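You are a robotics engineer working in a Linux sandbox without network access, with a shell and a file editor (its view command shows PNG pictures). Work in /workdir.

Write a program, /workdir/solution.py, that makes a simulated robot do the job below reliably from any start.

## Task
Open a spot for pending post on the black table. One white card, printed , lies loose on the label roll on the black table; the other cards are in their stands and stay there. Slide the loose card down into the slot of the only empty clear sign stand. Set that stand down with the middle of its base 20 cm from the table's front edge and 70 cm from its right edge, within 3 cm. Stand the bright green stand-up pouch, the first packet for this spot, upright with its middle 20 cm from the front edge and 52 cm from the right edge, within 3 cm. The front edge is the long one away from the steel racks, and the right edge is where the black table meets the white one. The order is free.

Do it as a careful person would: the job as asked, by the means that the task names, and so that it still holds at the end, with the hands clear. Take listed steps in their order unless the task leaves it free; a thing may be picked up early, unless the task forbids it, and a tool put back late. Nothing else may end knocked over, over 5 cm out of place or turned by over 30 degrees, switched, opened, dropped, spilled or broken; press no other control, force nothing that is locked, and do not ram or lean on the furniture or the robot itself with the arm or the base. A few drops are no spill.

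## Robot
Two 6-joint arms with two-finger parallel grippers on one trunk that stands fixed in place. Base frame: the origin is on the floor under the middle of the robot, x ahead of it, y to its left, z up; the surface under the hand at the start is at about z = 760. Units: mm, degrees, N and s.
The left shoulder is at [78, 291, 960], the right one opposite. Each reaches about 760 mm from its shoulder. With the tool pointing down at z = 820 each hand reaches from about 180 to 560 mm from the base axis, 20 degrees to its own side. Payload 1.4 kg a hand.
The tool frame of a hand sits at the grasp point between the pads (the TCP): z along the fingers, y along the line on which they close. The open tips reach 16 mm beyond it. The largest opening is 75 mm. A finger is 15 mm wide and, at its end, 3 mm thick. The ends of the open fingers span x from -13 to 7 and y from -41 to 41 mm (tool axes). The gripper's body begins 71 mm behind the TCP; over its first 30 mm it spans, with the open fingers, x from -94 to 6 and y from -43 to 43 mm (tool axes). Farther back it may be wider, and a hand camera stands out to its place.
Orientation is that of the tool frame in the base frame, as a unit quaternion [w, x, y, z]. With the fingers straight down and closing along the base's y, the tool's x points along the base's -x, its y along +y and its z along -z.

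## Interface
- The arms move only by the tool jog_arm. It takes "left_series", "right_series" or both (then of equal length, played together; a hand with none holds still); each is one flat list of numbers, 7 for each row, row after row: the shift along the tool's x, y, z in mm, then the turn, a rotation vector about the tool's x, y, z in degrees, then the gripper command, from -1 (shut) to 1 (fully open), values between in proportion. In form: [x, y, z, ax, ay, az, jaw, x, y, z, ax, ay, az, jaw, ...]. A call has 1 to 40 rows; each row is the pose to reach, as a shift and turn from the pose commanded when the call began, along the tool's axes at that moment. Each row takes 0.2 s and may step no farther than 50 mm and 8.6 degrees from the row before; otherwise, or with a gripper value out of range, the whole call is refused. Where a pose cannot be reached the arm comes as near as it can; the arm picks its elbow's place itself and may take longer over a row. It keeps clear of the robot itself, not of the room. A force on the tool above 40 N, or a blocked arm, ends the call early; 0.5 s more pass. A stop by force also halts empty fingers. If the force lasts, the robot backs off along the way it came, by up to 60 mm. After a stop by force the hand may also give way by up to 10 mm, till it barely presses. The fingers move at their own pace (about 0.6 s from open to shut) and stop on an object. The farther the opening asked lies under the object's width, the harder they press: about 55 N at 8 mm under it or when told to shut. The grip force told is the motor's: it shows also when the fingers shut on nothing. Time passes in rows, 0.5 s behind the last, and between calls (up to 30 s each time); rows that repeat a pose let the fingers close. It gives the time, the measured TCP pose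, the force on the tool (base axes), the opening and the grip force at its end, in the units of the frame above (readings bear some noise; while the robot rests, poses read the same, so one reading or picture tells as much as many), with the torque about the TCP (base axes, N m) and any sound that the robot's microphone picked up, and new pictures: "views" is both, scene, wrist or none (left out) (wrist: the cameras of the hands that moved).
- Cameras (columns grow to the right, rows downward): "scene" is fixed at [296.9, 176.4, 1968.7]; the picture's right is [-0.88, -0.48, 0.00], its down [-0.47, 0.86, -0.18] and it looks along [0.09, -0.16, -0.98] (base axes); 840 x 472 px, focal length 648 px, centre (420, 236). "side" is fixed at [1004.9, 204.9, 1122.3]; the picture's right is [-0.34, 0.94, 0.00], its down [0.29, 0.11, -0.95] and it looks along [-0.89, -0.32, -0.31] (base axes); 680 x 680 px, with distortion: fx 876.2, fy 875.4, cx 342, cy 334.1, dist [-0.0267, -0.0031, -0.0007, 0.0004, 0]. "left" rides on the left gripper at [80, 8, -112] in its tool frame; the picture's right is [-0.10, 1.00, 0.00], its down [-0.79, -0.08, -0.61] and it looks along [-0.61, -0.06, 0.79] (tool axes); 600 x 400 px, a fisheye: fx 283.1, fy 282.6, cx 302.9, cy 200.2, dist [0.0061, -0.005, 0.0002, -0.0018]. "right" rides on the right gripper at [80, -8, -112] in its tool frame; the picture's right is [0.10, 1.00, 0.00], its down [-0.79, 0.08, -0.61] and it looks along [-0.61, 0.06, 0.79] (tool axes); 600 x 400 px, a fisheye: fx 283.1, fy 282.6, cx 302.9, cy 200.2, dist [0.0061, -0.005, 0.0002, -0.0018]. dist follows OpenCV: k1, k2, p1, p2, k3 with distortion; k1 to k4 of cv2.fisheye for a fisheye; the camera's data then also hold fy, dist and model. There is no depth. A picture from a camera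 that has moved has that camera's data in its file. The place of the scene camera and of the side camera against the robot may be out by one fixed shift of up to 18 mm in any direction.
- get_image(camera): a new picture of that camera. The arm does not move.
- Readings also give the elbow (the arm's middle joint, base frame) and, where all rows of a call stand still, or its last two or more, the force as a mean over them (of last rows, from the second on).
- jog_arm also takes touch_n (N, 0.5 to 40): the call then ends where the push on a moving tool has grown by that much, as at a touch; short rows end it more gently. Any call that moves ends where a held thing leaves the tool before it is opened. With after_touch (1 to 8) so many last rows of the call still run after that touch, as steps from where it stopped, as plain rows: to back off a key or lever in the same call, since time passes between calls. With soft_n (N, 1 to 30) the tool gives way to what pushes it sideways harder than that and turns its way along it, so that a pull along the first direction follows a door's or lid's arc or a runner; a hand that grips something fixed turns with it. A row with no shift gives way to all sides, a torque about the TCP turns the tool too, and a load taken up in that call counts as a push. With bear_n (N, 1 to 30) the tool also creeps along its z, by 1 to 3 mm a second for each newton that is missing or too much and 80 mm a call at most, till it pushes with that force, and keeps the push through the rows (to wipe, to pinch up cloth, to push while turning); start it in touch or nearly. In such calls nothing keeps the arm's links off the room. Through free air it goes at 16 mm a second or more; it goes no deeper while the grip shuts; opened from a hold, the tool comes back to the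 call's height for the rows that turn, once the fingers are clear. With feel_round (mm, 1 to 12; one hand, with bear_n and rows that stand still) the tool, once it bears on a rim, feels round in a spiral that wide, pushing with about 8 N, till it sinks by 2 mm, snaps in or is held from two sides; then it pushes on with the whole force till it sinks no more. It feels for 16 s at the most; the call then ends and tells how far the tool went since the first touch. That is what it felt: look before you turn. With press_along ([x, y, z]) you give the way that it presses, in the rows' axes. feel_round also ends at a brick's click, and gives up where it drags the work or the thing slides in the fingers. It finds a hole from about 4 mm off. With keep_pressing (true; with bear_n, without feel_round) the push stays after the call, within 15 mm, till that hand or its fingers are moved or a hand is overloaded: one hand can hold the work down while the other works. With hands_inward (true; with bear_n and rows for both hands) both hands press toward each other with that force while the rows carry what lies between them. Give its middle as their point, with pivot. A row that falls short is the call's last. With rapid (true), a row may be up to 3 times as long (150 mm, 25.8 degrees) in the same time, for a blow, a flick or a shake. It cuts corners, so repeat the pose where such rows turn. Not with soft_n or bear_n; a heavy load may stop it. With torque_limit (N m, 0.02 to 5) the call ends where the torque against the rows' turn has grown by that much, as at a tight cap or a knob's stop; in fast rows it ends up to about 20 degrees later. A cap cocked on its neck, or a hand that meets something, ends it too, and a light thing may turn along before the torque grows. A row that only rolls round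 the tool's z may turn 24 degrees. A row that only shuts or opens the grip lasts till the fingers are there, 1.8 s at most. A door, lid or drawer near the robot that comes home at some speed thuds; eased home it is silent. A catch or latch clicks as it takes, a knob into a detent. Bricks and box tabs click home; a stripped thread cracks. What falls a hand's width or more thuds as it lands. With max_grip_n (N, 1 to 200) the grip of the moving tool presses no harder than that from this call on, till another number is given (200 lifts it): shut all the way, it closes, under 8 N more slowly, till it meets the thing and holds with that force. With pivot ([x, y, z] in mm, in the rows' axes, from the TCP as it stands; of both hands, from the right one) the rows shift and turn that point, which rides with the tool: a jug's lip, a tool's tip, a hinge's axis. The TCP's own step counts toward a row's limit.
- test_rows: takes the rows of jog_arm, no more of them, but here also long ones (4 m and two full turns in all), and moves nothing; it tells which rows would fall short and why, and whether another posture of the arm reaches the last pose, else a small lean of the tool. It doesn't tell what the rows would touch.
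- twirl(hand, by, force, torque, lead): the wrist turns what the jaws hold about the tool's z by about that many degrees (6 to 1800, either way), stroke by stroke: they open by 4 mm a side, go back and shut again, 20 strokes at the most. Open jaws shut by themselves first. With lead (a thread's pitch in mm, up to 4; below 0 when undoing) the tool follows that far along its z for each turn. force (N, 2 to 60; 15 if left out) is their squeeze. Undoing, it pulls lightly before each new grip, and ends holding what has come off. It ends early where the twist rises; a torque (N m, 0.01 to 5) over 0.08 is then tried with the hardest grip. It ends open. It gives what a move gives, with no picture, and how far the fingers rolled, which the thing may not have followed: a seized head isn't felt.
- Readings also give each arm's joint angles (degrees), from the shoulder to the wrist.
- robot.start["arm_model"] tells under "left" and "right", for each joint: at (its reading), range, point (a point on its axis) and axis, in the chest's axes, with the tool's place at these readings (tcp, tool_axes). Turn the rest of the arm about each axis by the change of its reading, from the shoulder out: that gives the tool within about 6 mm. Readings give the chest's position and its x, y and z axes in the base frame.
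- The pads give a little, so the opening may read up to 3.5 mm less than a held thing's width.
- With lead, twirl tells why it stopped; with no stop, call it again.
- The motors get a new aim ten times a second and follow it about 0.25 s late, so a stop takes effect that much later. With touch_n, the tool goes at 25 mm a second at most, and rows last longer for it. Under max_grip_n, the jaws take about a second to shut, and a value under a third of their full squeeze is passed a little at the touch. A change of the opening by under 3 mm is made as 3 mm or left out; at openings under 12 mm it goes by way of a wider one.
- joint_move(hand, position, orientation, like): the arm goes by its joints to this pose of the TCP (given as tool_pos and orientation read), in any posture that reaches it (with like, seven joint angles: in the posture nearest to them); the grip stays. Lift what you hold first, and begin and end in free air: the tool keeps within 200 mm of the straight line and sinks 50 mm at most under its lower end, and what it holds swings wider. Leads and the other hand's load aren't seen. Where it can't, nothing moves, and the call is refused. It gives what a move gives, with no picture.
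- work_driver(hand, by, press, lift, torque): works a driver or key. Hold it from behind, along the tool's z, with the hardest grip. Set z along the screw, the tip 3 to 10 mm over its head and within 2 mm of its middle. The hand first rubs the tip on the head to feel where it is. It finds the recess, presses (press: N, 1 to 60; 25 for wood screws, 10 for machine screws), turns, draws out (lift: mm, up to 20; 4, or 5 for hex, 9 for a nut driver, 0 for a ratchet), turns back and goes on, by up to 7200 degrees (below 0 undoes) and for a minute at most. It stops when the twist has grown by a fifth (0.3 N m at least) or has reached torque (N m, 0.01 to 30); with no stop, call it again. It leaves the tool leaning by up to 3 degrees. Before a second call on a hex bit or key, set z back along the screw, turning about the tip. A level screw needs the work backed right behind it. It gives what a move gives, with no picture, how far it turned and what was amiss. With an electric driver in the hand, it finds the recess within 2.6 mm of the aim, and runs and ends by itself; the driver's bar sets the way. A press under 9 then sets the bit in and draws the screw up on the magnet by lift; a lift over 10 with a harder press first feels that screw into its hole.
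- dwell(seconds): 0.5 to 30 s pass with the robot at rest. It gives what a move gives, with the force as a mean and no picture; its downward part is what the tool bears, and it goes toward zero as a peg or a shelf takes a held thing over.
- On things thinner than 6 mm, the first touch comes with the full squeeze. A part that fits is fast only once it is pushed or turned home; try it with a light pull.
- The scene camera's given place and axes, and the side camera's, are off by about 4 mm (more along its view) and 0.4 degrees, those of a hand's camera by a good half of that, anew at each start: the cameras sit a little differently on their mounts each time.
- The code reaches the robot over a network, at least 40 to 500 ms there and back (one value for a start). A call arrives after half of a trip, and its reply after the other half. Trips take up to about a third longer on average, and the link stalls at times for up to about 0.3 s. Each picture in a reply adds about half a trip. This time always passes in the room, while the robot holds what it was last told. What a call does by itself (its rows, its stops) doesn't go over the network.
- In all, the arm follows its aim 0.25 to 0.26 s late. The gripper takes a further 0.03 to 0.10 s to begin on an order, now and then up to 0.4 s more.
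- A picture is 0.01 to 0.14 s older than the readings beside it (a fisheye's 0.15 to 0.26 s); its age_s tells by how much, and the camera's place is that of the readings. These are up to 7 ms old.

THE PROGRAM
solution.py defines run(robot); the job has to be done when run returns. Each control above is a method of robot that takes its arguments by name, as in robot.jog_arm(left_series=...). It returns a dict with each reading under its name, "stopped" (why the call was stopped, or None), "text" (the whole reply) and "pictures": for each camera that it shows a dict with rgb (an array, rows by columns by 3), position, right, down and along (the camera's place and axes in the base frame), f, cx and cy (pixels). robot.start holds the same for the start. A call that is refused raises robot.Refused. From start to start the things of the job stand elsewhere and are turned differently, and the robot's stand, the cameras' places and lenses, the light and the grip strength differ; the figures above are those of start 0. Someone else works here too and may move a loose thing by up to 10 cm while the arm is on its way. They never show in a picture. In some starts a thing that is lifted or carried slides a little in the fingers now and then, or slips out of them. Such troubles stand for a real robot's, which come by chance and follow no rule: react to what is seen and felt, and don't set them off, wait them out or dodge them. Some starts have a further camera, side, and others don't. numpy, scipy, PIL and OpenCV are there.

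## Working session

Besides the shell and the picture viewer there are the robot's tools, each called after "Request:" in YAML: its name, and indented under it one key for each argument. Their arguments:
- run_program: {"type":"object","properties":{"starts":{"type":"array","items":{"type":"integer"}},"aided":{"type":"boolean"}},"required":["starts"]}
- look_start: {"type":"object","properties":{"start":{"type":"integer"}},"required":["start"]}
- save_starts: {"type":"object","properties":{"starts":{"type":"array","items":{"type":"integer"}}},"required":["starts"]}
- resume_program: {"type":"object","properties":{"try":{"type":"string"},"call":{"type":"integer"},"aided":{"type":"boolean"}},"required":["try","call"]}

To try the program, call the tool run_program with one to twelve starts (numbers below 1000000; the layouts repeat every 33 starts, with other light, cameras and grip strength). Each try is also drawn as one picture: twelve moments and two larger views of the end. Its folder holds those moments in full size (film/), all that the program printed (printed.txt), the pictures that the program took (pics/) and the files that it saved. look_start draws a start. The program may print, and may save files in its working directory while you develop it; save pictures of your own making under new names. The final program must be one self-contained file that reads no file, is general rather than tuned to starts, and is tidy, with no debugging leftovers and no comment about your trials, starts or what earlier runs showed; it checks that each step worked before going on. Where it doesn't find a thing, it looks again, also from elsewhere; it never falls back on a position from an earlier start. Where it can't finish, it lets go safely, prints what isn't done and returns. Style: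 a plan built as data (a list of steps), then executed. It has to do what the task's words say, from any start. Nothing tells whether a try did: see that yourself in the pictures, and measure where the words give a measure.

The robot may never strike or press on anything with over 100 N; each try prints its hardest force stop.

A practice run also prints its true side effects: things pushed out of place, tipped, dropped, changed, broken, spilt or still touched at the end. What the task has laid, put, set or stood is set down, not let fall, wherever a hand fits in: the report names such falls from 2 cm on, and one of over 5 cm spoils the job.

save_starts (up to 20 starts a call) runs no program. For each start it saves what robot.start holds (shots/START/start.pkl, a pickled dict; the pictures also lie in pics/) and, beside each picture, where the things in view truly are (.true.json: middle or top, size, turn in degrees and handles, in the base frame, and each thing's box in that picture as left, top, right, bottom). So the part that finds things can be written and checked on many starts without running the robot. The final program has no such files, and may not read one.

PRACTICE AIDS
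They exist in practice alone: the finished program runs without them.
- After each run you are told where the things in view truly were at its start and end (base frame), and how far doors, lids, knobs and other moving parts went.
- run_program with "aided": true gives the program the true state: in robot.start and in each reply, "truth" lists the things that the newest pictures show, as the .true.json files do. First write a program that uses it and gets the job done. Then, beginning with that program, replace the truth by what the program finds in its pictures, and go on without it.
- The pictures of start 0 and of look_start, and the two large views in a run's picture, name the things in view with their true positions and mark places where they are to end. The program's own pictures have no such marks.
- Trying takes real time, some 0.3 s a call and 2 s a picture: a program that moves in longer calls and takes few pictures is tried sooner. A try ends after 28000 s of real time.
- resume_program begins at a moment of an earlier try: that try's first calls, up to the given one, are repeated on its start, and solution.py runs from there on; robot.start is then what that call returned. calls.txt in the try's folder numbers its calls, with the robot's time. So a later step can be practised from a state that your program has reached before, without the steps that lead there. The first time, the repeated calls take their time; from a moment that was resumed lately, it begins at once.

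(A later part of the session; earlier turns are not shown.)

```bash
cd /workdir; cat > /tmp/summ.py <<'E'
import json,pickle,glob,os
import numpy as np
for s in range(40):
    if not os.path.exists(f'shots/{s}'): continue
    T={}
    for f in glob.glob(f'shots/{s}/pics/*.true.json'):
        for t in json.load(open(f))['things']: T[t['name']]=t
    d=pickle.load(open(f'shots/{s}/start.pkl','rb'))
    print(s, list(d['pictures']), d['pictures']['scene']['position'], d['pictures']['scene']['along'],d['pictures']['scene']['f'],d['left_tool_pos'],d['right_tool_pos'],d['chest position'])
    for n,t in T.items():
        print('    ',n,t.get('centre',t.get('top')),t['size'],t['yaw'],t.get('tilt'))
E
python3 /tmp/summ.py
```

```text
0 ['scene', 'right', 'left', 'side'] [ 296.9  176.4 1968.7] [ 0.0876 -0.1622 -0.9829] 648.4 [294.5, 154.0, 968.5] [298.0, -148.2, 968.5] [0.0, 0.1, 959.8]
     status card [510.0, -120.0, 828.0] [90.0, 68.0, 1.0] 90.0 0
     pending sign stand slot [495.0, 58.0, 767.0] [93.0, 2.0] 90.0 None
     pending sign stand [413.0, 58.0, 786.0] [104.0, 176.0, 52.0] 90.0 0
     black table [729.0, 530.0, 380.0] [2140.0, 878.0, 760.0] -90.0 0
     green stand-up pouch [391.0, -104.0, 830.0] [53.0, 100.0, 140.0] -90.0 0
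     label roll [500.0, -120.0, 793.0] [72.0, 72.0, 67.0] -90.0 0
1 ['scene', 'right', 'left', 'side'] [ 374.3 -412.9 1659.4] [-0.0496  0.4883 -0.8712] 648.4 [347.7, 187.4, 969.0] [264.8, -463.0, 966.2] [0.1, -0.1, 960.1]
     status card [460.0, -120.0, 828.0] [90.0, 68.0, 1.0] 90.0 0
     pending sign stand slot [476.0, 53.0, 767.0] [93.0, 2.0] 90.0 None
     pending sign stand [394.0, 53.0, 786.0] [104.0, 176.0, 52.0] 90.0 0
     black table [679.0, 530.0, 380.0] [2140.0, 878.0, 760.0] -90.0 0
     green stand-up pouch [336.0, -105.0, 830.0] [53.0, 100.0, 140.0] -90.0 0
     small kraft pending parcel [555.0, -440.0, 795.0] [160.0, 95.0, 70.0] -88.0 0
     label roll [450.0, -120.0, 793.0] [72.0, 72.0, 67.0] -90.0 0
     dented exception parcel [592.0, -615.0, 791.0] [95.0, 150.0, 62.0] -95.0 0
2 ['scene', 'right', 'left', 'side'] [ 415.8 -414.8 1673.9] [-0.0053  0.4955 -0.8686] 648.4 [307.8, 124.1, 968.9] [263.7, -463.1, 999.0] [0.0, 0.0, 960.0]
     status card [560.0, -120.0, 828.0] [90.0, 68.0, 1.0] 90.0 0
     pending sign stand slot [551.0, 59.0, 767.0] [93.0, 2.0] 90.0 None
     pending sign stand [469.0, 59.0, 786.0] [104.0, 176.0, 52.0] 90.0 0
     black table [779.0, 530.0, 380.0] [2140.0, 878.0, 760.0] -90.0 0
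     green stand-up pouch [425.0, -124.0, 830.0] [53.0, 100.0, 140.0] -90.0 0
     label roll [550.0, -120.0, 793.0] [72.0, 72.0, 67.0] -90.0 0
     small kraft pending parcel [655.0, -440.0, 795.0] [160.0, 95.0, 70.0] -88.0 0
3 ['scene', 'right', 'left', 'side'] [ 414.9   51.3 1691.2] [-0.1179 -0.0525 -0.9916] 648.4 [314.8, 108.2, 969.6] [262.2, -466.1, 1001.1] [0.0, 0.1, 959.9]
     status card [460.0, -120.0, 828.0] [90.0, 68.0, 1.0] 90.0 0
     pending sign stand slot [471.0, 33.0, 767.0] [93.0, 2.0] 90.0 None
     pending sign stand [389.0, 33.0, 786.0] [104.0, 176.0, 52.0] 90.0 0
     black table [679.0, 530.0, 380.0] [2140.0, 878.0, 760.0] -90.0 0
     green stand-up pouch [328.0, -105.0, 830.0] [53.0, 100.0, 140.0] -90.0 0
     label roll [450.0, -120.0, 793.0] [72.0, 72.0, 67.0] -90.0 0
     small kraft pending parcel [555.0, -440.0, 795.0] [160.0, 95.0, 70.0] -88.0 0
     dented exception parcel [592.0, -615.0, 791.0] [95.0, 150.0, 62.0] -95.0 0
4 ['scene', 'right', 'left', 'side'] [ 580.3  150.5 1599.4] [-0.191  -0.1917 -0.9627] 634.7 [302.0, 139.1, 989.6] [306.4, -124.0, 968.6] [-0.1, 0.0, 959.9]
     status card [560.0, -70.0, 828.0] [90.0, 68.0, 1.0] 90.0 0
     pending sign stand slot [571.0, 75.0, 767.0] [93.0, 2.0] 90.0 None
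     pending sign stand [489.0, 75.0, 786.0] [104.0, 176.0, 52.0] 90.0 0
     black table [779.0, 580.0, 380.0] [2140.0, 878.0, 760.0] -90.0 0
     green stand-up pouch [441.0, -77.0, 830.0] [53.0, 100.0, 140.0] -90.0 0
     label roll [550.0, -70.0, 793.0] [72.0, 72.0, 67.0] -90.0 0
5 ['scene', 'right', 'left', 'side'] [ 554.7   58.  1620.2] [-0.2546 -0.1227 -0.9592] 648.4 [266.6, 54.2, 1009.7] [365.3, -215.9, 969.2] [-0.0, -0.0, 960.1]
     status card [510.0, -170.0, 828.0] [90.0, 68.0, 1.0] 90.0 0
     pending sign stand slot [459.0, -10.0, 767.0] [93.0, 2.0] 90.0 None
     pending sign stand [377.0, -10.0, 786.0] [104.0, 176.0, 52.0] 90.0 0
     black table [729.0, 480.0, 380.0] [2140.0, 878.0, 760.0] -90.0 0
     green stand-up pouch [379.0, -188.0, 830.0] [53.0, 100.0, 140.0] -90.0 0
     label roll [500.0, -170.0, 793.0] [72.0, 72.0, 67.0] -90.0 0
     small kraft pending parcel [605.0, -490.0, 795.0] [160.0, 95.0, 70.0] -88.0 0
6 ['scene', 'right', 'left', 'side'] [ 241.8 -262.1 1703.2] [ 0.1567  0.3598 -0.9198] 648.4 [315.7, 104.8, 969.9] [257.7, -465.5, 966.7] [-0.1, -0.1, 960.0]
     status card [510.0, -120.0, 828.0] [90.0, 68.0, 1.0] 90.0 0
     pending sign stand slot [476.0, 41.0, 767.0] [93.0, 2.0] 90.0 None
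     pending sign stand [394.0, 41.0, 786.0] [104.0, 176.0, 52.0] 90.0 0
     black table [729.0, 530.0, 380.0] [2140.0, 878.0, 760.0] -90.0 0
     green stand-up pouch [396.0, -154.0, 830.0] [53.0, 100.0, 140.0] -90.0 0
     label roll [500.0, -120.0, 793.0] [72.0, 72.0, 67.0] -90.0 0
     small kraft pending parcel [605.0, -440.0, 795.0] [160.0, 95.0, 70.0] -88.0 0
     dented exception parcel [642.0, -615.0, 791.0] [95.0, 150.0, 62.0] -95.0 0
7 ['scene', 'right', 'left', 'side'] [ 415.8  112.7 1606.9] [-0.0592 -0.1318 -0.9895] 648.4 [313.8, 110.9, 969.9] [346.5, -191.4, 969.0] [0.1, -0.1, 960.0]
     status card [510.0, -120.0, 828.0] [90.0, 68.0, 1.0] 90.0 0
     pending sign stand slot [522.0, 27.0, 767.0] [93.0, 2.0] 90.0 None
     pending sign stand [440.0, 27.0, 786.0] [104.0, 176.0, 52.0] 90.0 0
     black table [729.0, 530.0, 380.0] [2140.0, 878.0, 760.0] -90.0 0
     green stand-up pouch [390.0, -193.0, 830.0] [53.0, 100.0, 140.0] -90.0 0
     label roll [500.0, -120.0, 793.0] [72.0, 72.0, 67.0] -90.0 0
     small kraft pending parcel [605.0, -440.0, 795.0] [160.0, 95.0, 70.0] -88.0 0
8 ['scene', 'right', 'left', 'side'] [ 483.    37.  1621.1] [-0.0994 -0.0539 -0.9936] 621.5 [305.5, 126.4, 968.2] [293.3, -157.8, 1001.0] [0.1, -0.1, 960.2]
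     status card [560.0, -120.0, 828.0] [90.0, 68.0, 1.0] 90.0 0
     pending sign stand slot [573.0, 26.0, 767.0] [93.0, 2.0] 90.0 None
     pending sign stand [491.0, 26.0, 786.0] [104.0, 176.0, 52.0] 90.0 0
     black table [779.0, 530.0, 380.0] [2140.0, 878.0, 760.0] -90.0 0
     green stand-up pouch [429.0, -155.0, 830.0] [53.0, 100.0, 140.0] -90.0 0
     label roll [550.0, -120.0, 793.0] [72.0, 72.0, 67.0] -90.0 0
9 ['scene', 'right', 'left', 'side'] [ 451.3    5.6 1711.8] [-0.1064 -0.1162 -0.9875] 415.3 [320.0, 96.2, 969.6] [258.2, -464.5, 1008.6] [0.1, -0.0, 960.0]
     status card [560.0, -120.0, 828.0] [90.0, 68.0, 1.0] 90.0 0
     pending sign stand slot [503.0, 24.0, 767.0] [93.0, 2.0] 90.0 None
     pending sign stand [421.0, 24.0, 786.0] [104.0, 176.0, 52.0] 90.0 0
     black table [779.0, 530.0, 380.0] [2140.0, 878.0, 760.0] -90.0 0
     green stand-up pouch [386.0, -119.0, 830.0] [53.0, 100.0, 140.0] -90.0 0
     label roll [550.0, -120.0, 793.0] [72.0, 72.0, 67.0] -90.0 0
10 ['scene', 'right', 'left', 'side'] [ 374.9   14.6 1625.1] [ 0.1076  0.0138 -0.9941] 586.1 [299.6, 150.0, 968.7] [347.6, -185.3, 968.6] [-0.0, -0.0, 960.0]
     status card [560.0, -120.0, 828.0] [90.0, 68.0, 1.0] 90.0 0
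     pending sign stand slot [560.0, 27.0, 767.0] [93.0, 2.0] 90.0 None
     pending sign stand [478.0, 27.0, 786.0] [104.0, 176.0, 52.0] 90.0 0
     black table [779.0, 530.0, 380.0] [2140.0, 878.0, 760.0] -90.0 0
     green stand-up pouch [416.0, -115.0, 830.0] [53.0, 100.0, 140.0] -90.0 0
     label roll [550.0, -120.0, 793.0] [72.0, 72.0, 67.0] -90.0 0
     small kraft pending parcel [655.0, -440.0, 795.0] [160.0, 95.0, 70.0] -88.0 0
11 ['scene', 'right', 'left', 'side'] [ 642.   -56.2 1667. ] [-0.3572  0.0129 -0.9339] 648.4 [266.4, 61.7, 969.0] [238.0, -489.5, 1000.2] [0.0, 0.1, 960.0]
     status card [510.0, -170.0, 828.0] [90.0, 68.0, 1.0] 90.0 0
     pending sign stand slot [515.0, -27.0, 767.0] [93.0, 2.0] 90.0 None
     pending sign stand [433.0, -27.0, 786.0] [104.0, 176.0, 52.0] 90.0 0
     black table [729.0, 480.0, 380.0] [2140.0, 878.0, 760.0] -90.0 0
     green stand-up pouch [367.0, -227.0, 830.0] [53.0, 100.0, 140.0] -90.0 0
     label roll [500.0, -170.0, 793.0] [72.0, 72.0, 67.0] -90.0 0
     small kraft pending parcel [605.0, -490.0, 795.0] [160.0, 95.0, 70.0] -88.0 0
12 ['scene', 'right', 'left', 'side'] [ 225.  -438.4 1662.1] [ 0.0834  0.485  -0.8705] 648.4 [313.4, 112.3, 969.3] [257.0, -469.1, 967.3] [-0.0, -0.0, 959.9]
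     status card [460.0, -120.0, 828.0] [90.0, 68.0, 1.0] 90.0 0
     pending sign stand slot [423.0, 51.0, 767.0] [93.0, 2.0] 90.0 None
     pending sign stand [341.0, 51.0, 786.0] [104.0, 176.0, 52.0] 90.0 0
     black table [679.0, 530.0, 380.0] [2140.0, 878.0, 760.0] -90.0 0
     green stand-up pouch [279.0, -195.0, 830.0] [53.0, 100.0, 140.0] -90.0 0
     label roll [450.0, -120.0, 793.0] [72.0, 72.0, 67.0] -90.0 0
     small kraft pending parcel [555.0, -440.0, 795.0] [160.0, 95.0, 70.0] -88.0 0
     dented exception parcel [592.0, -615.0, 791.0] [95.0, 150.0, 62.0] -95.0 0
13 ['scene', 'right', 'left', 'side'] [ 188.5   44.7 1631.8] [ 0.1622 -0.041  -0.9859] 590.4 [307.8, 127.7, 969.2] [311.1, -122.0, 968.9] [-0.0, -0.1, 960.1]
     status card [460.0, -70.0, 828.0] [90.0, 68.0, 1.0] 90.0 0
     pending sign stand slot [423.0, 109.0, 767.0] [93.0, 2.0] 90.0 None
     pending sign stand [341.0, 109.0, 786.0] [104.0, 176.0, 52.0] 90.0 0
     black table [679.0, 580.0, 380.0] [2140.0, 878.0, 760.0] -90.0 0
     green stand-up pouch [310.0, -169.0, 830.0] [53.0, 100.0, 140.0] -90.0 0
     label roll [450.0, -70.0, 793.0] [72.0, 72.0, 67.0] -90.0 0
     small kraft pending parcel [555.0, -390.0, 795.0] [160.0, 95.0, 70.0] -88.0 0
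14 ['scene', 'right', 'left', 'side'] [ 586.3   85.9 1591. ] [-0.2933 -0.1995 -0.935 ] 648.4 [317.7, 101.1, 970.3] [323.9, -223.3, 968.9] [0.2, -0.0, 959.8]
     status card [510.0, -170.0, 828.0] [90.0, 68.0, 1.0] 90.0 0
     pending sign stand slot [460.0, -15.0, 767.0] [93.0, 2.0] 90.0 None
     pending sign stand [378.0, -15.0, 786.0] [104.0, 176.0, 52.0] 90.0 0
     black table [729.0, 480.0, 380.0] [2140.0, 878.0, 760.0] -90.0 0
     green stand-up pouch [335.0, -231.0, 830.0] [53.0, 100.0, 140.0] -90.0 0
     label roll [500.0, -170.0, 793.0] [72.0, 72.0, 67.0] -90.0 0
     small kraft pending parcel [605.0, -490.0, 795.0] [160.0, 95.0, 70.0] -88.0 0
15 ['scene', 'right', 'left', 'side'] [ 567.3   35.5 1618.2] [-0.2031 -0.1021 -0.9738] 648.4 [298.6, 149.5, 969.0] [303.1, -133.9, 968.2] [-0.1, 0.2, 960.1]
     status card [560.0, -120.0, 828.0] [90.0, 68.0, 1.0] 90.0 0
     pending sign stand slot [542.0, 28.0, 767.0] [93.0, 2.0] 90.0 None
     pending sign stand [460.0, 28.0, 786.0] [104.0, 176.0, 52.0] 90.0 0
     black table [779.0, 530.0, 380.0] [2140.0, 878.0, 760.0] -90.0 0
     green stand-up pouch [415.0, -149.0, 830.0] [53.0, 100.0, 140.0] -90.0 0
     label roll [550.0, -120.0, 793.0] [72.0, 72.0, 67.0] -90.0 0
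16 ['scene', 'right', 'left', 'side'] [ 615.8   21.7 1584.2] [-0.3571 -0.1333 -0.9245] 648.4 [317.3, 98.8, 969.5] [324.4, -222.8, 1011.5] [-0.1, -0.1, 960.1]
     status card [510.0, -170.0, 828.0] [90.0, 68.0, 1.0] 90.0 0
     pending sign stand slot [475.0, -4.0, 767.0] [93.0, 2.0] 90.0 None
     pending sign stand [393.0, -4.0, 786.0] [104.0, 176.0, 52.0] 90.0 0
     black table [729.0, 480.0, 380.0] [2140.0, 878.0, 760.0] -90.0 0
     green stand-up pouch [368.0, -236.0, 830.0] [53.0, 100.0, 140.0] -90.0 0
     label roll [500.0, -170.0, 793.0] [72.0, 72.0, 67.0] -90.0 0
     small kraft pending parcel [605.0, -490.0, 795.0] [160.0, 95.0, 70.0] -88.0 0
17 ['scene', 'right', 'left', 'side'] [ 426.6  154.8 1614.7] [ 0.0551 -0.1928 -0.9797] 648.4 [279.9, 180.3, 1005.6] [301.4, -136.2, 968.3] [0.1, 0.1, 960.0]
     status card [560.0, -70.0, 828.0] [90.0, 68.0, 1.0] 90.0 0
     pending sign stand slot [607.0, 90.0, 767.0] [93.0, 2.0] 90.0 None
     pending sign stand [525.0, 90.0, 786.0] [104.0, 176.0, 52.0] 90.0 0
     black table [779.0, 580.0, 380.0] [2140.0, 878.0, 760.0] -90.0 0
     green stand-up pouch [449.0, -127.0, 830.0] [53.0, 100.0, 140.0] -90.0 0
     label roll [550.0, -70.0, 793.0] [72.0, 72.0, 67.0] -90.0 0
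18 ['scene', 'right', 'left', 'side'] [ 304.  -317.8 1719.3] [-0.0174  0.4273 -0.9039] 648.4 [301.4, 144.6, 968.5] [275.9, -443.9, 1001.9] [0.1, 0.1, 960.0]
     status card [460.0, -70.0, 828.0] [90.0, 68.0, 1.0] 90.0 0
     pending sign stand slot [414.0, 76.0, 767.0] [93.0, 2.0] 90.0 None
     pending sign stand [332.0, 76.0, 786.0] [104.0, 176.0, 52.0] 90.0 0
     black table [679.0, 580.0, 380.0] [2140.0, 878.0, 760.0] -90.0 0
     green stand-up pouch [327.0, -110.0, 830.0] [53.0, 100.0, 140.0] -90.0 0
     label roll [450.0, -70.0, 793.0] [72.0, 72.0, 67.0] -90.0 0
     small kraft pending parcel [555.0, -390.0, 795.0] [160.0, 95.0, 70.0] -88.0 0
     dented exception parcel [592.0, -565.0, 791.0] [95.0, 150.0, 62.0] -95.0 0
19 ['scene', 'right', 'left', 'side'] [ 566.3    4.8 1609.3] [-0.2549 -0.1052 -0.9612] 648.4 [311.8, 114.9, 969.3] [339.2, -199.1, 968.6] [0.0, -0.2, 960.1]
     status card [510.0, -170.0, 828.0] [90.0, 68.0, 1.0] 90.0 0
     pending sign stand slot [519.0, -6.0, 767.0] [93.0, 2.0] 90.0 None
     pending sign stand [437.0, -6.0, 786.0] [104.0, 176.0, 52.0] 90.0 0
     black table [729.0, 480.0, 380.0] [2140.0, 878.0, 760.0] -90.0 0
     green stand-up pouch [402.0, -159.0, 830.0] [53.0, 100.0, 140.0] -90.0 0
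     label roll [500.0, -170.0, 793.0] [72.0, 72.0, 67.0] -90.0 0
     small kraft pending parcel [605.0, -490.0, 795.0] [160.0, 95.0, 70.0] -88.0 0
20 ['scene', 'right', 'left', 'side'] [ 494.6  260.  1924.2] [-0.1173 -0.2328 -0.9654] 648.4 [312.1, 115.9, 969.0] [290.3, -163.9, 1018.7] [-0.0, 0.0, 959.9]
     status card [510.0, -120.0, 828.0] [90.0, 68.0, 1.0] 90.0 0
     pending sign stand slot [502.0, 30.0, 767.0] [93.0, 2.0] 90.0 None
     pending sign stand [420.0, 30.0, 786.0] [104.0, 176.0, 52.0] 90.0 0
     black table [729.0, 530.0, 380.0] [2140.0, 878.0, 760.0] -90.0 0
     green stand-up pouch [423.0, -207.0, 830.0] [53.0, 100.0, 140.0] -90.0 0
     label roll [500.0, -120.0, 793.0] [72.0, 72.0, 67.0] -90.0 0
21 ['scene', 'right', 'left', 'side'] [ 323.9 -294.  1712.9] [-0.037   0.3507 -0.9357] 648.4 [309.6, 120.9, 990.7] [259.0, -463.2, 1002.4] [-0.0, 0.0, 959.9]
     status card [460.0, -120.0, 828.0] [90.0, 68.0, 1.0] 90.0 0
     pending sign stand slot [422.0, 45.0, 767.0] [93.0, 2.0] 90.0 None
     pending sign stand [340.0, 45.0, 786.0] [104.0, 176.0, 52.0] 90.0 0
     black table [679.0, 530.0, 380.0] [2140.0, 878.0, 760.0] -90.0 0
     green stand-up pouch [293.0, -134.0, 830.0] [53.0, 100.0, 140.0] -90.0 0
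     label roll [450.0, -120.0, 793.0] [72.0, 72.0, 67.0] -90.0 0
     small kraft pending parcel [555.0, -440.0, 795.0] [160.0, 95.0, 70.0] -88.0 0
     dented exception parcel [592.0, -615.0, 791.0] [95.0, 150.0, 62.0] -95.0 0
22 ['scene', 'right', 'left', 'side'] [ 631.6   35.5 1588.7] [-0.2724 -0.1503 -0.9504] 648.4 [313.6, 109.1, 968.1] [296.5, -151.1, 969.0] [-0.0, 0.1, 960.0]
     status card [560.0, -170.0, 828.0] [90.0, 68.0, 1.0] 90.0 0
     pending sign stand slot [550.0, 5.0, 767.0] [93.0, 2.0] 90.0 None
     pending sign stand [468.0, 5.0, 786.0] [104.0, 176.0, 52.0] 90.0 0
     black table [779.0, 480.0, 380.0] [2140.0, 878.0, 760.0] -90.0 0
     green stand-up pouch [466.0, -265.0, 830.0] [53.0, 100.0, 140.0] -90.0 0
     label roll [550.0, -170.0, 793.0] [72.0, 72.0, 67.0] -90.0 0
23 ['scene', 'right', 'left', 'side'] [ 189.3 -366.9 1672.2] [ 0.229   0.4436 -0.8665] 648.4 [298.0, 147.9, 1003.7] [255.3, -468.5, 1025.3] [-0.0, -0.1, 960.0]
     status card [510.0, -120.0, 828.0] [90.0, 68.0, 1.0] 90.0 0
     pending sign stand slot [563.0, 36.0, 767.0] [93.0, 2.0] 90.0 None
     pending sign stand [481.0, 36.0, 786.0] [104.0, 176.0, 52.0] 90.0 0
     black table [729.0, 530.0, 380.0] [2140.0, 878.0, 760.0] -90.0 0
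     green stand-up pouch [424.0, -206.0, 830.0] [53.0, 100.0, 140.0] -90.0 0
     label roll [500.0, -120.0, 793.0] [72.0, 72.0, 67.0] -90.0 0
     small kraft pending parcel [605.0, -440.0, 795.0] [160.0, 95.0, 70.0] -88.0 0
24 ['scene', 'right', 'left', 'side'] [ 525.7   10.9 1609.5] [-0.2721 -0.0725 -0.9595] 648.0 [320.8, 96.6, 968.5] [296.8, -150.4, 1027.8] [0.1, 0.1, 959.9]
     status card [510.0, -120.0, 828.0] [90.0, 68.0, 1.0] 90.0 0
     pending sign stand slot [458.0, 20.0, 767.0] [93.0, 2.0] 90.0 None
     pending sign stand [376.0, 20.0, 786.0] [104.0, 176.0, 52.0] 90.0 0
     black table [729.0, 530.0, 380.0] [2140.0, 878.0, 760.0] -90.0 0
     green stand-up pouch [362.0, -212.0, 830.0] [53.0, 100.0, 140.0] -90.0 0
     label roll [500.0, -120.0, 793.0] [72.0, 72.0, 67.0] -90.0 0
25 ['scene', 'right', 'left', 'side'] [ 631.4  135.2 1575. ] [-0.3118 -0.2492 -0.9169] 636.1 [265.2, 59.4, 969.5] [280.9, -178.8, 1024.0] [-0.1, 0.1, 960.1]
     status card [560.0, -170.0, 828.0] [90.0, 68.0, 1.0] 90.0 0
     pending sign stand slot [572.0, 3.0, 767.0] [93.0, 2.0] 90.0 None
     pending sign stand [490.0, 3.0, 786.0] [104.0, 176.0, 52.0] 90.0 0
     black table [779.0, 480.0, 380.0] [2140.0, 878.0, 760.0] -90.0 0
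     green stand-up pouch [438.0, -205.0, 830.0] [53.0, 100.0, 140.0] -90.0 0
     label roll [550.0, -170.0, 793.0] [72.0, 72.0, 67.0] -90.0 0
26 ['scene', 'right', 'left', 'side'] [ 356.5   46.7 1977.2] [-0.0252 -0.0208 -0.9995] 648.4 [305.9, 129.3, 969.1] [342.2, -196.5, 968.9] [0.0, 0.1, 960.0]
     status card [738.0, -85.0, 793.0] [90.0, 68.0, 1.0] -90.0 52
     pending sign stand slot [426.0, 31.0, 767.0] [93.0, 2.0] 90.0 None
     pending sign stand [344.0, 31.0, 786.0] [104.0, 176.0, 52.0] 90.0 0
     black table [679.0, 530.0, 380.0] [2140.0, 878.0, 760.0] -90.0 0
     green stand-up pouch [295.0, -218.0, 830.0] [53.0, 100.0, 140.0] -90.0 0
     label roll [450.0, -120.0, 793.0] [72.0, 72.0, 67.0] -90.0 0
     small kraft pending parcel [555.0, -440.0, 795.0] [160.0, 95.0, 70.0] -88.0 0
27 ['scene', 'right', 'left', 'side'] [ 317.9 -280.1 1715.1] [ 0.1001  0.367  -0.9248] 648.4 [261.0, 82.7, 992.2] [260.4, -464.3, 966.5] [-0.0, 0.1, 960.0]
     status card [560.0, -120.0, 828.0] [90.0, 68.0, 1.0] 90.0 0
     pending sign stand slot [510.0, 54.0, 767.0] [93.0, 2.0] 90.0 None
     pending sign stand [428.0, 54.0, 786.0] [104.0, 176.0, 52.0] 90.0 0
     black table [779.0, 530.0, 380.0] [2140.0, 878.0, 760.0] -90.0 0
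     green stand-up pouch [404.0, -156.0, 830.0] [53.0, 100.0, 140.0] -90.0 0
     label roll [550.0, -120.0, 793.0] [72.0, 72.0, 67.0] -90.0 0
     small kraft pending parcel [655.0, -440.0, 795.0] [160.0, 95.0, 70.0] -88.0 0
28 ['scene', 'right', 'left', 'side'] [ 221.6  -29.3 1701.3] [ 0.1241 -0.0603 -0.9904] 604.2 [295.4, 157.1, 996.9] [259.2, -466.7, 966.0] [-0.0, -0.1, 960.1]
     status card [510.0, -120.0, 828.0] [90.0, 68.0, 1.0] 90.0 0
     pending sign stand slot [533.0, 54.0, 767.0] [93.0, 2.0] 90.0 None
     pending sign stand [451.0, 54.0, 786.0] [104.0, 176.0, 52.0] 90.0 0
     black table [729.0, 530.0, 380.0] [2140.0, 878.0, 760.0] -90.0 0
     green stand-up pouch [397.0, -180.0, 830.0] [53.0, 100.0, 140.0] -90.0 0
     small kraft pending parcel [605.0, -440.0, 795.0] [160.0, 95.0, 70.0] -88.0 0
     label roll [500.0, -120.0, 793.0] [72.0, 72.0, 67.0] -90.0 0
     dented exception parcel [642.0, -615.0, 791.0] [95.0, 150.0, 62.0] -95.0 0
29 ['scene', 'right', 'left', 'side'] [ 432.  -455.7 1659.4] [-0.0519  0.5114 -0.8578] 648.4 [321.2, 90.7, 969.4] [259.3, -469.6, 965.9] [0.1, -0.0, 960.1]
     status card [510.0, -120.0, 828.0] [90.0, 68.0, 1.0] 90.0 0
     pending sign stand slot [528.0, 54.0, 767.0] [93.0, 2.0] 90.0 None
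     pending sign stand [446.0, 54.0, 786.0] [104.0, 176.0, 52.0] 90.0 0
     black table [729.0, 530.0, 380.0] [2140.0, 878.0, 760.0] -90.0 0
     green stand-up pouch [397.0, -200.0, 830.0] [53.0, 100.0, 140.0] -90.0 0
     label roll [500.0, -120.0, 793.0] [72.0, 72.0, 67.0] -90.0 0
     small kraft pending parcel [605.0, -440.0, 795.0] [160.0, 95.0, 70.0] -88.0 0
     dented exception parcel [642.0, -615.0, 791.0] [95.0, 150.0, 62.0] -95.0 0
30 ['scene', 'right', 'left', 'side'] [ 443.3 -416.5 1668.2] [-0.0877  0.46   -0.8836] 648.4 [310.8, 119.5, 969.6] [257.3, -470.2, 967.2] [-0.0, 0.0, 959.9]
     status card [510.0, -120.0, 828.0] [90.0, 68.0, 1.0] 90.0 0
     pending sign stand slot [497.0, 54.0, 767.0] [93.0, 2.0] 90.0 None
     pending sign stand [415.0, 54.0, 786.0] [104.0, 176.0, 52.0] 90.0 0
     black table [729.0, 530.0, 380.0] [2140.0, 878.0, 760.0] -90.0 0
     green stand-up pouch [397.0, -217.0, 830.0] [53.0, 100.0, 140.0] -90.0 0
     label roll [500.0, -120.0, 793.0] [72.0, 72.0, 67.0] -90.0 0
     small kraft pending parcel [605.0, -440.0, 795.0] [160.0, 95.0, 70.0] -88.0 0
     dented exception parcel [642.0, -615.0, 791.0] [95.0, 150.0, 62.0] -95.0 0
31 ['scene', 'right', 'left', 'side'] [ 515.1  172.6 1598.9] [-0.2054 -0.2842 -0.9365] 648.4 [264.4, 71.1, 1020.3] [281.9, -176.0, 1029.1] [-0.0, 0.0, 959.9]
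     status card [510.0, -170.0, 828.0] [90.0, 68.0, 1.0] 90.0 0
     pending sign stand slot [487.0, -12.0, 767.0] [93.0, 2.0] 90.0 None
     pending sign stand [405.0, -12.0, 786.0] [104.0, 176.0, 52.0] 90.0 0
     black table [729.0, 480.0, 380.0] [2140.0, 878.0, 760.0] -90.0 0
     green stand-up pouch [391.0, -192.0, 830.0] [53.0, 100.0, 140.0] -90.0 0
     label roll [500.0, -170.0, 793.0] [72.0, 72.0, 67.0] -90.0 0
32 ['scene', 'right', 'left', 'side'] [ 354.   -93.8 1737.1] [ 0.0893  0.1916 -0.9774] 648.4 [301.1, 142.4, 968.8] [272.5, -446.3, 967.2] [-0.1, 0.0, 959.9]
     status card [560.0, -70.0, 828.0] [90.0, 68.0, 1.0] 90.0 0
     pending sign stand slot [553.0, 109.0, 767.0] [93.0, 2.0] 90.0 None
     pending sign stand [471.0, 109.0, 786.0] [104.0, 176.0, 52.0] 90.0 0
     black table [779.0, 580.0, 380.0] [2140.0, 878.0, 760.0] -90.0 0
     green stand-up pouch [436.0, -158.0, 830.0] [53.0, 100.0, 140.0] -90.0 0
     label roll [550.0, -70.0, 793.0] [72.0, 72.0, 67.0] -90.0 0
     small kraft pending parcel [655.0, -390.0, 795.0] [160.0, 95.0, 70.0] -88.0 0
33 ['scene', 'right', 'left', 'side'] [ 224.  -254.6 1703.6] [ 0.2021  0.3629 -0.9096] 648.4 [302.4, 140.9, 1011.0] [263.5, -460.8, 966.9] [0.0, -0.2, 960.1]
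     status card [510.0, -120.0, 828.0] [90.0, 68.0, 1.0] 90.0 0
     pending sign stand slot [495.0, 58.0, 767.0] [93.0, 2.0] 90.0 None
     pending sign stand [413.0, 58.0, 786.0] [104.0, 176.0, 52.0] 90.0 0
     black table [729.0, 530.0, 380.0] [2140.0, 878.0, 760.0] -90.0 0
     green stand-up pouch [391.0, -104.0, 830.0] [53.0, 100.0, 140.0] -90.0 0
     small kraft pending parcel [605.0, -440.0, 795.0] [160.0, 95.0, 70.0] -88.0 0
     label roll [500.0, -120.0, 793.0] [72.0, 72.0, 67.0] -90.0 0
     dented exception parcel [642.0, -615.0, 791.0] [95.0, 150.0, 62.0] -95.0 0
34 ['scene', 'right', 'left', 'side'] [ 331.5 -237.1 1713.4] [-0.0069  0.3045 -0.9525] 648.4 [295.4, 153.2, 968.7] [262.5, -459.7, 1013.4] [0.0, -0.0, 960.2]
     status card [460.0, -120.0, 828.0] [90.0, 68.0, 1.0] 90.0 0
     pending sign stand slot [476.0, 53.0, 767.0] [93.0, 2.0] 90.0 None
     pending sign stand [394.0, 53.0, 786.0] [104.0, 176.0, 52.0] 90.0 0
     black table [679.0, 530.0, 380.0] [2140.0, 878.0, 760.0] -90.0 0
     green stand-up pouch [336.0, -105.0, 830.0] [53.0, 100.0, 140.0] -90.0 0
     label roll [450.0, -120.0, 793.0] [72.0, 72.0, 67.0] -90.0 0
     small kraft pending parcel [555.0, -440.0, 795.0] [160.0, 95.0, 70.0] -88.0 0
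     dented exception parcel [592.0, -615.0, 791.0] [95.0, 150.0, 62.0] -95.0 0
35 ['scene', 'right', 'left', 'side'] [ 318.3 -277.  1706.8] [ 0.1335  0.379  -0.9157] 648.4 [254.4, 95.6, 1005.1] [262.2, -460.3, 1014.9] [-0.1, 0.1, 959.9]
     status card [560.0, -120.0, 828.0] [90.0, 68.0, 1.0] 90.0 0
     pending sign stand slot [551.0, 59.0, 767.0] [93.0, 2.0] 90.0 None
     pending sign stand [469.0, 59.0, 786.0] [104.0, 176.0, 52.0] 90.0 0
     black table [779.0, 530.0, 380.0] [2140.0, 878.0, 760.0] -90.0 0
     green stand-up pouch [425.0, -124.0, 830.0] [53.0, 100.0, 140.0] -90.0 0
     label roll [550.0, -120.0, 793.0] [72.0, 72.0, 67.0] -90.0 0
     small kraft pending parcel [655.0, -440.0, 795.0] [160.0, 95.0, 70.0] -88.0 0
36 ['scene', 'right', 'left', 'side'] [ 507.6 -440.5 2017.4] [-0.1487  0.3663 -0.9185] 648.4 [310.5, 120.1, 969.4] [261.6, -465.6, 1003.7] [0.0, -0.2, 960.0]
     status card [460.0, -120.0, 828.0] [90.0, 68.0, 1.0] 90.0 0
     pending sign stand slot [471.0, 33.0, 767.0] [93.0, 2.0] 90.0 None
     pending sign stand [389.0, 33.0, 786.0] [104.0, 176.0, 52.0] 90.0 0
     black table [679.0, 530.0, 380.0] [2140.0, 878.0, 760.0] -90.0 0
     green stand-up pouch [328.0, -105.0, 830.0] [53.0, 100.0, 140.0] -90.0 0
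     label roll [450.0, -120.0, 793.0] [72.0, 72.0, 67.0] -90.0 0
     small kraft pending parcel [555.0, -440.0, 795.0] [160.0, 95.0, 70.0] -88.0 0
     dented exception parcel [592.0, -615.0, 791.0] [95.0, 150.0, 62.0] -95.0 0
37 ['scene', 'right', 'left', 'side'] [ 637.    65.2 1592.7] [-0.3294  0.0015 -0.9442] 648.4 [296.5, 154.4, 968.9] [313.3, -110.2, 968.9] [0.1, -0.0, 960.2]
     status card [560.0, -70.0, 828.0] [90.0, 68.0, 1.0] 90.0 0
     pending sign stand slot [571.0, 75.0, 767.0] [93.0, 2.0] 90.0 None
     pending sign stand [489.0, 75.0, 786.0] [104.0, 176.0, 52.0] 90.0 0
     black table [779.0, 580.0, 380.0] [2140.0, 878.0, 760.0] -90.0 0
     green stand-up pouch [441.0, -77.0, 830.0] [53.0, 100.0, 140.0] -90.0 0
     label roll [550.0, -70.0, 793.0] [72.0, 72.0, 67.0] -90.0 0
38 ['scene', 'right', 'left', 'side'] [ 407.2  -42.  1695.7] [-0.1285 -0.081  -0.9884] 479.7 [264.7, 63.1, 996.0] [241.0, -487.2, 1014.0] [-0.1, 0.1, 959.9]
     status card [510.0, -170.0, 828.0] [90.0, 68.0, 1.0] 90.0 0
     pending sign stand slot [459.0, -10.0, 767.0] [93.0, 2.0] 90.0 None
     pending sign stand [377.0, -10.0, 786.0] [104.0, 176.0, 52.0] 90.0 0
     black table [729.0, 480.0, 380.0] [2140.0, 878.0, 760.0] -90.0 0
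     green stand-up pouch [379.0, -188.0, 830.0] [53.0, 100.0, 140.0] -90.0 0
     label roll [500.0, -170.0, 793.0] [72.0, 72.0, 67.0] -90.0 0
     small kraft pending parcel [605.0, -490.0, 795.0] [160.0, 95.0, 70.0] -88.0 0
39 ['scene', 'right', 'left', 'side'] [ 172.9 -557.6 1976.6] [ 0.1255  0.3838 -0.9148] 642.2 [308.8, 124.3, 969.6] [259.8, -467.1, 991.3] [-0.1, 0.1, 960.2]
     status card [510.0, -120.0, 828.0] [90.0, 68.0, 1.0] 90.0 0
     pending sign stand slot [476.0, 41.0, 767.0] [93.0, 2.0] 90.0 None
     pending sign stand [394.0, 41.0, 786.0] [104.0, 176.0, 52.0] 90.0 0
     black table [729.0, 530.0, 380.0] [2140.0, 878.0, 760.0] -90.0 0
     green stand-up pouch [396.0, -154.0, 830.0] [53.0, 100.0, 140.0] -90.0 0
     label roll [500.0, -120.0, 793.0] [72.0, 72.0, 67.0] -90.0 0
     small kraft pending parcel [605.0, -440.0, 795.0] [160.0, 95.0, 70.0] -88.0 0
```

```bash
cd /workdir; cat > /tmp/mont.py <<'E'
import pickle,sys,cv2,numpy as np
cam=sys.argv[1]; ss=[int(a) for a in sys.argv[3:]]; nc=int(sys.argv[2])
ims=[]
for s in ss:
    d=pickle.load(open(f'shots/{s}/start.pkl','rb'))
    im=d['pictures'][cam]['rgb'][:,:,::-1].copy()
    cv2.putText(im,str(s),(5,20),0,0.7,(0,255,255),2)
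    ims.append(im)
while len(ims)%nc: ims.append(ims[0]*0)
cv2.imwrite('/tmp/m.png',np.vstack([np.hstack(ims[i:i+nc]) for i in range(0,len(ims),nc)]))
E
python3 /tmp/mont.py scene 2 1 3 4 9 12 26
python3 -c "
import pickle,cv2
d=pickle.load(open('shots/0/start.pkl','rb'))
im=d['pictures']['side']['rgb'][440:620,300:540,::-1]
cv2.imwrite('/tmp/a.png',cv2.convertScaleAbs(cv2.resize(im,None,fx=5,fy=5,interpolation=cv2.INTER_CUBIC),alpha=2))
"
```

```text
(no output)
```

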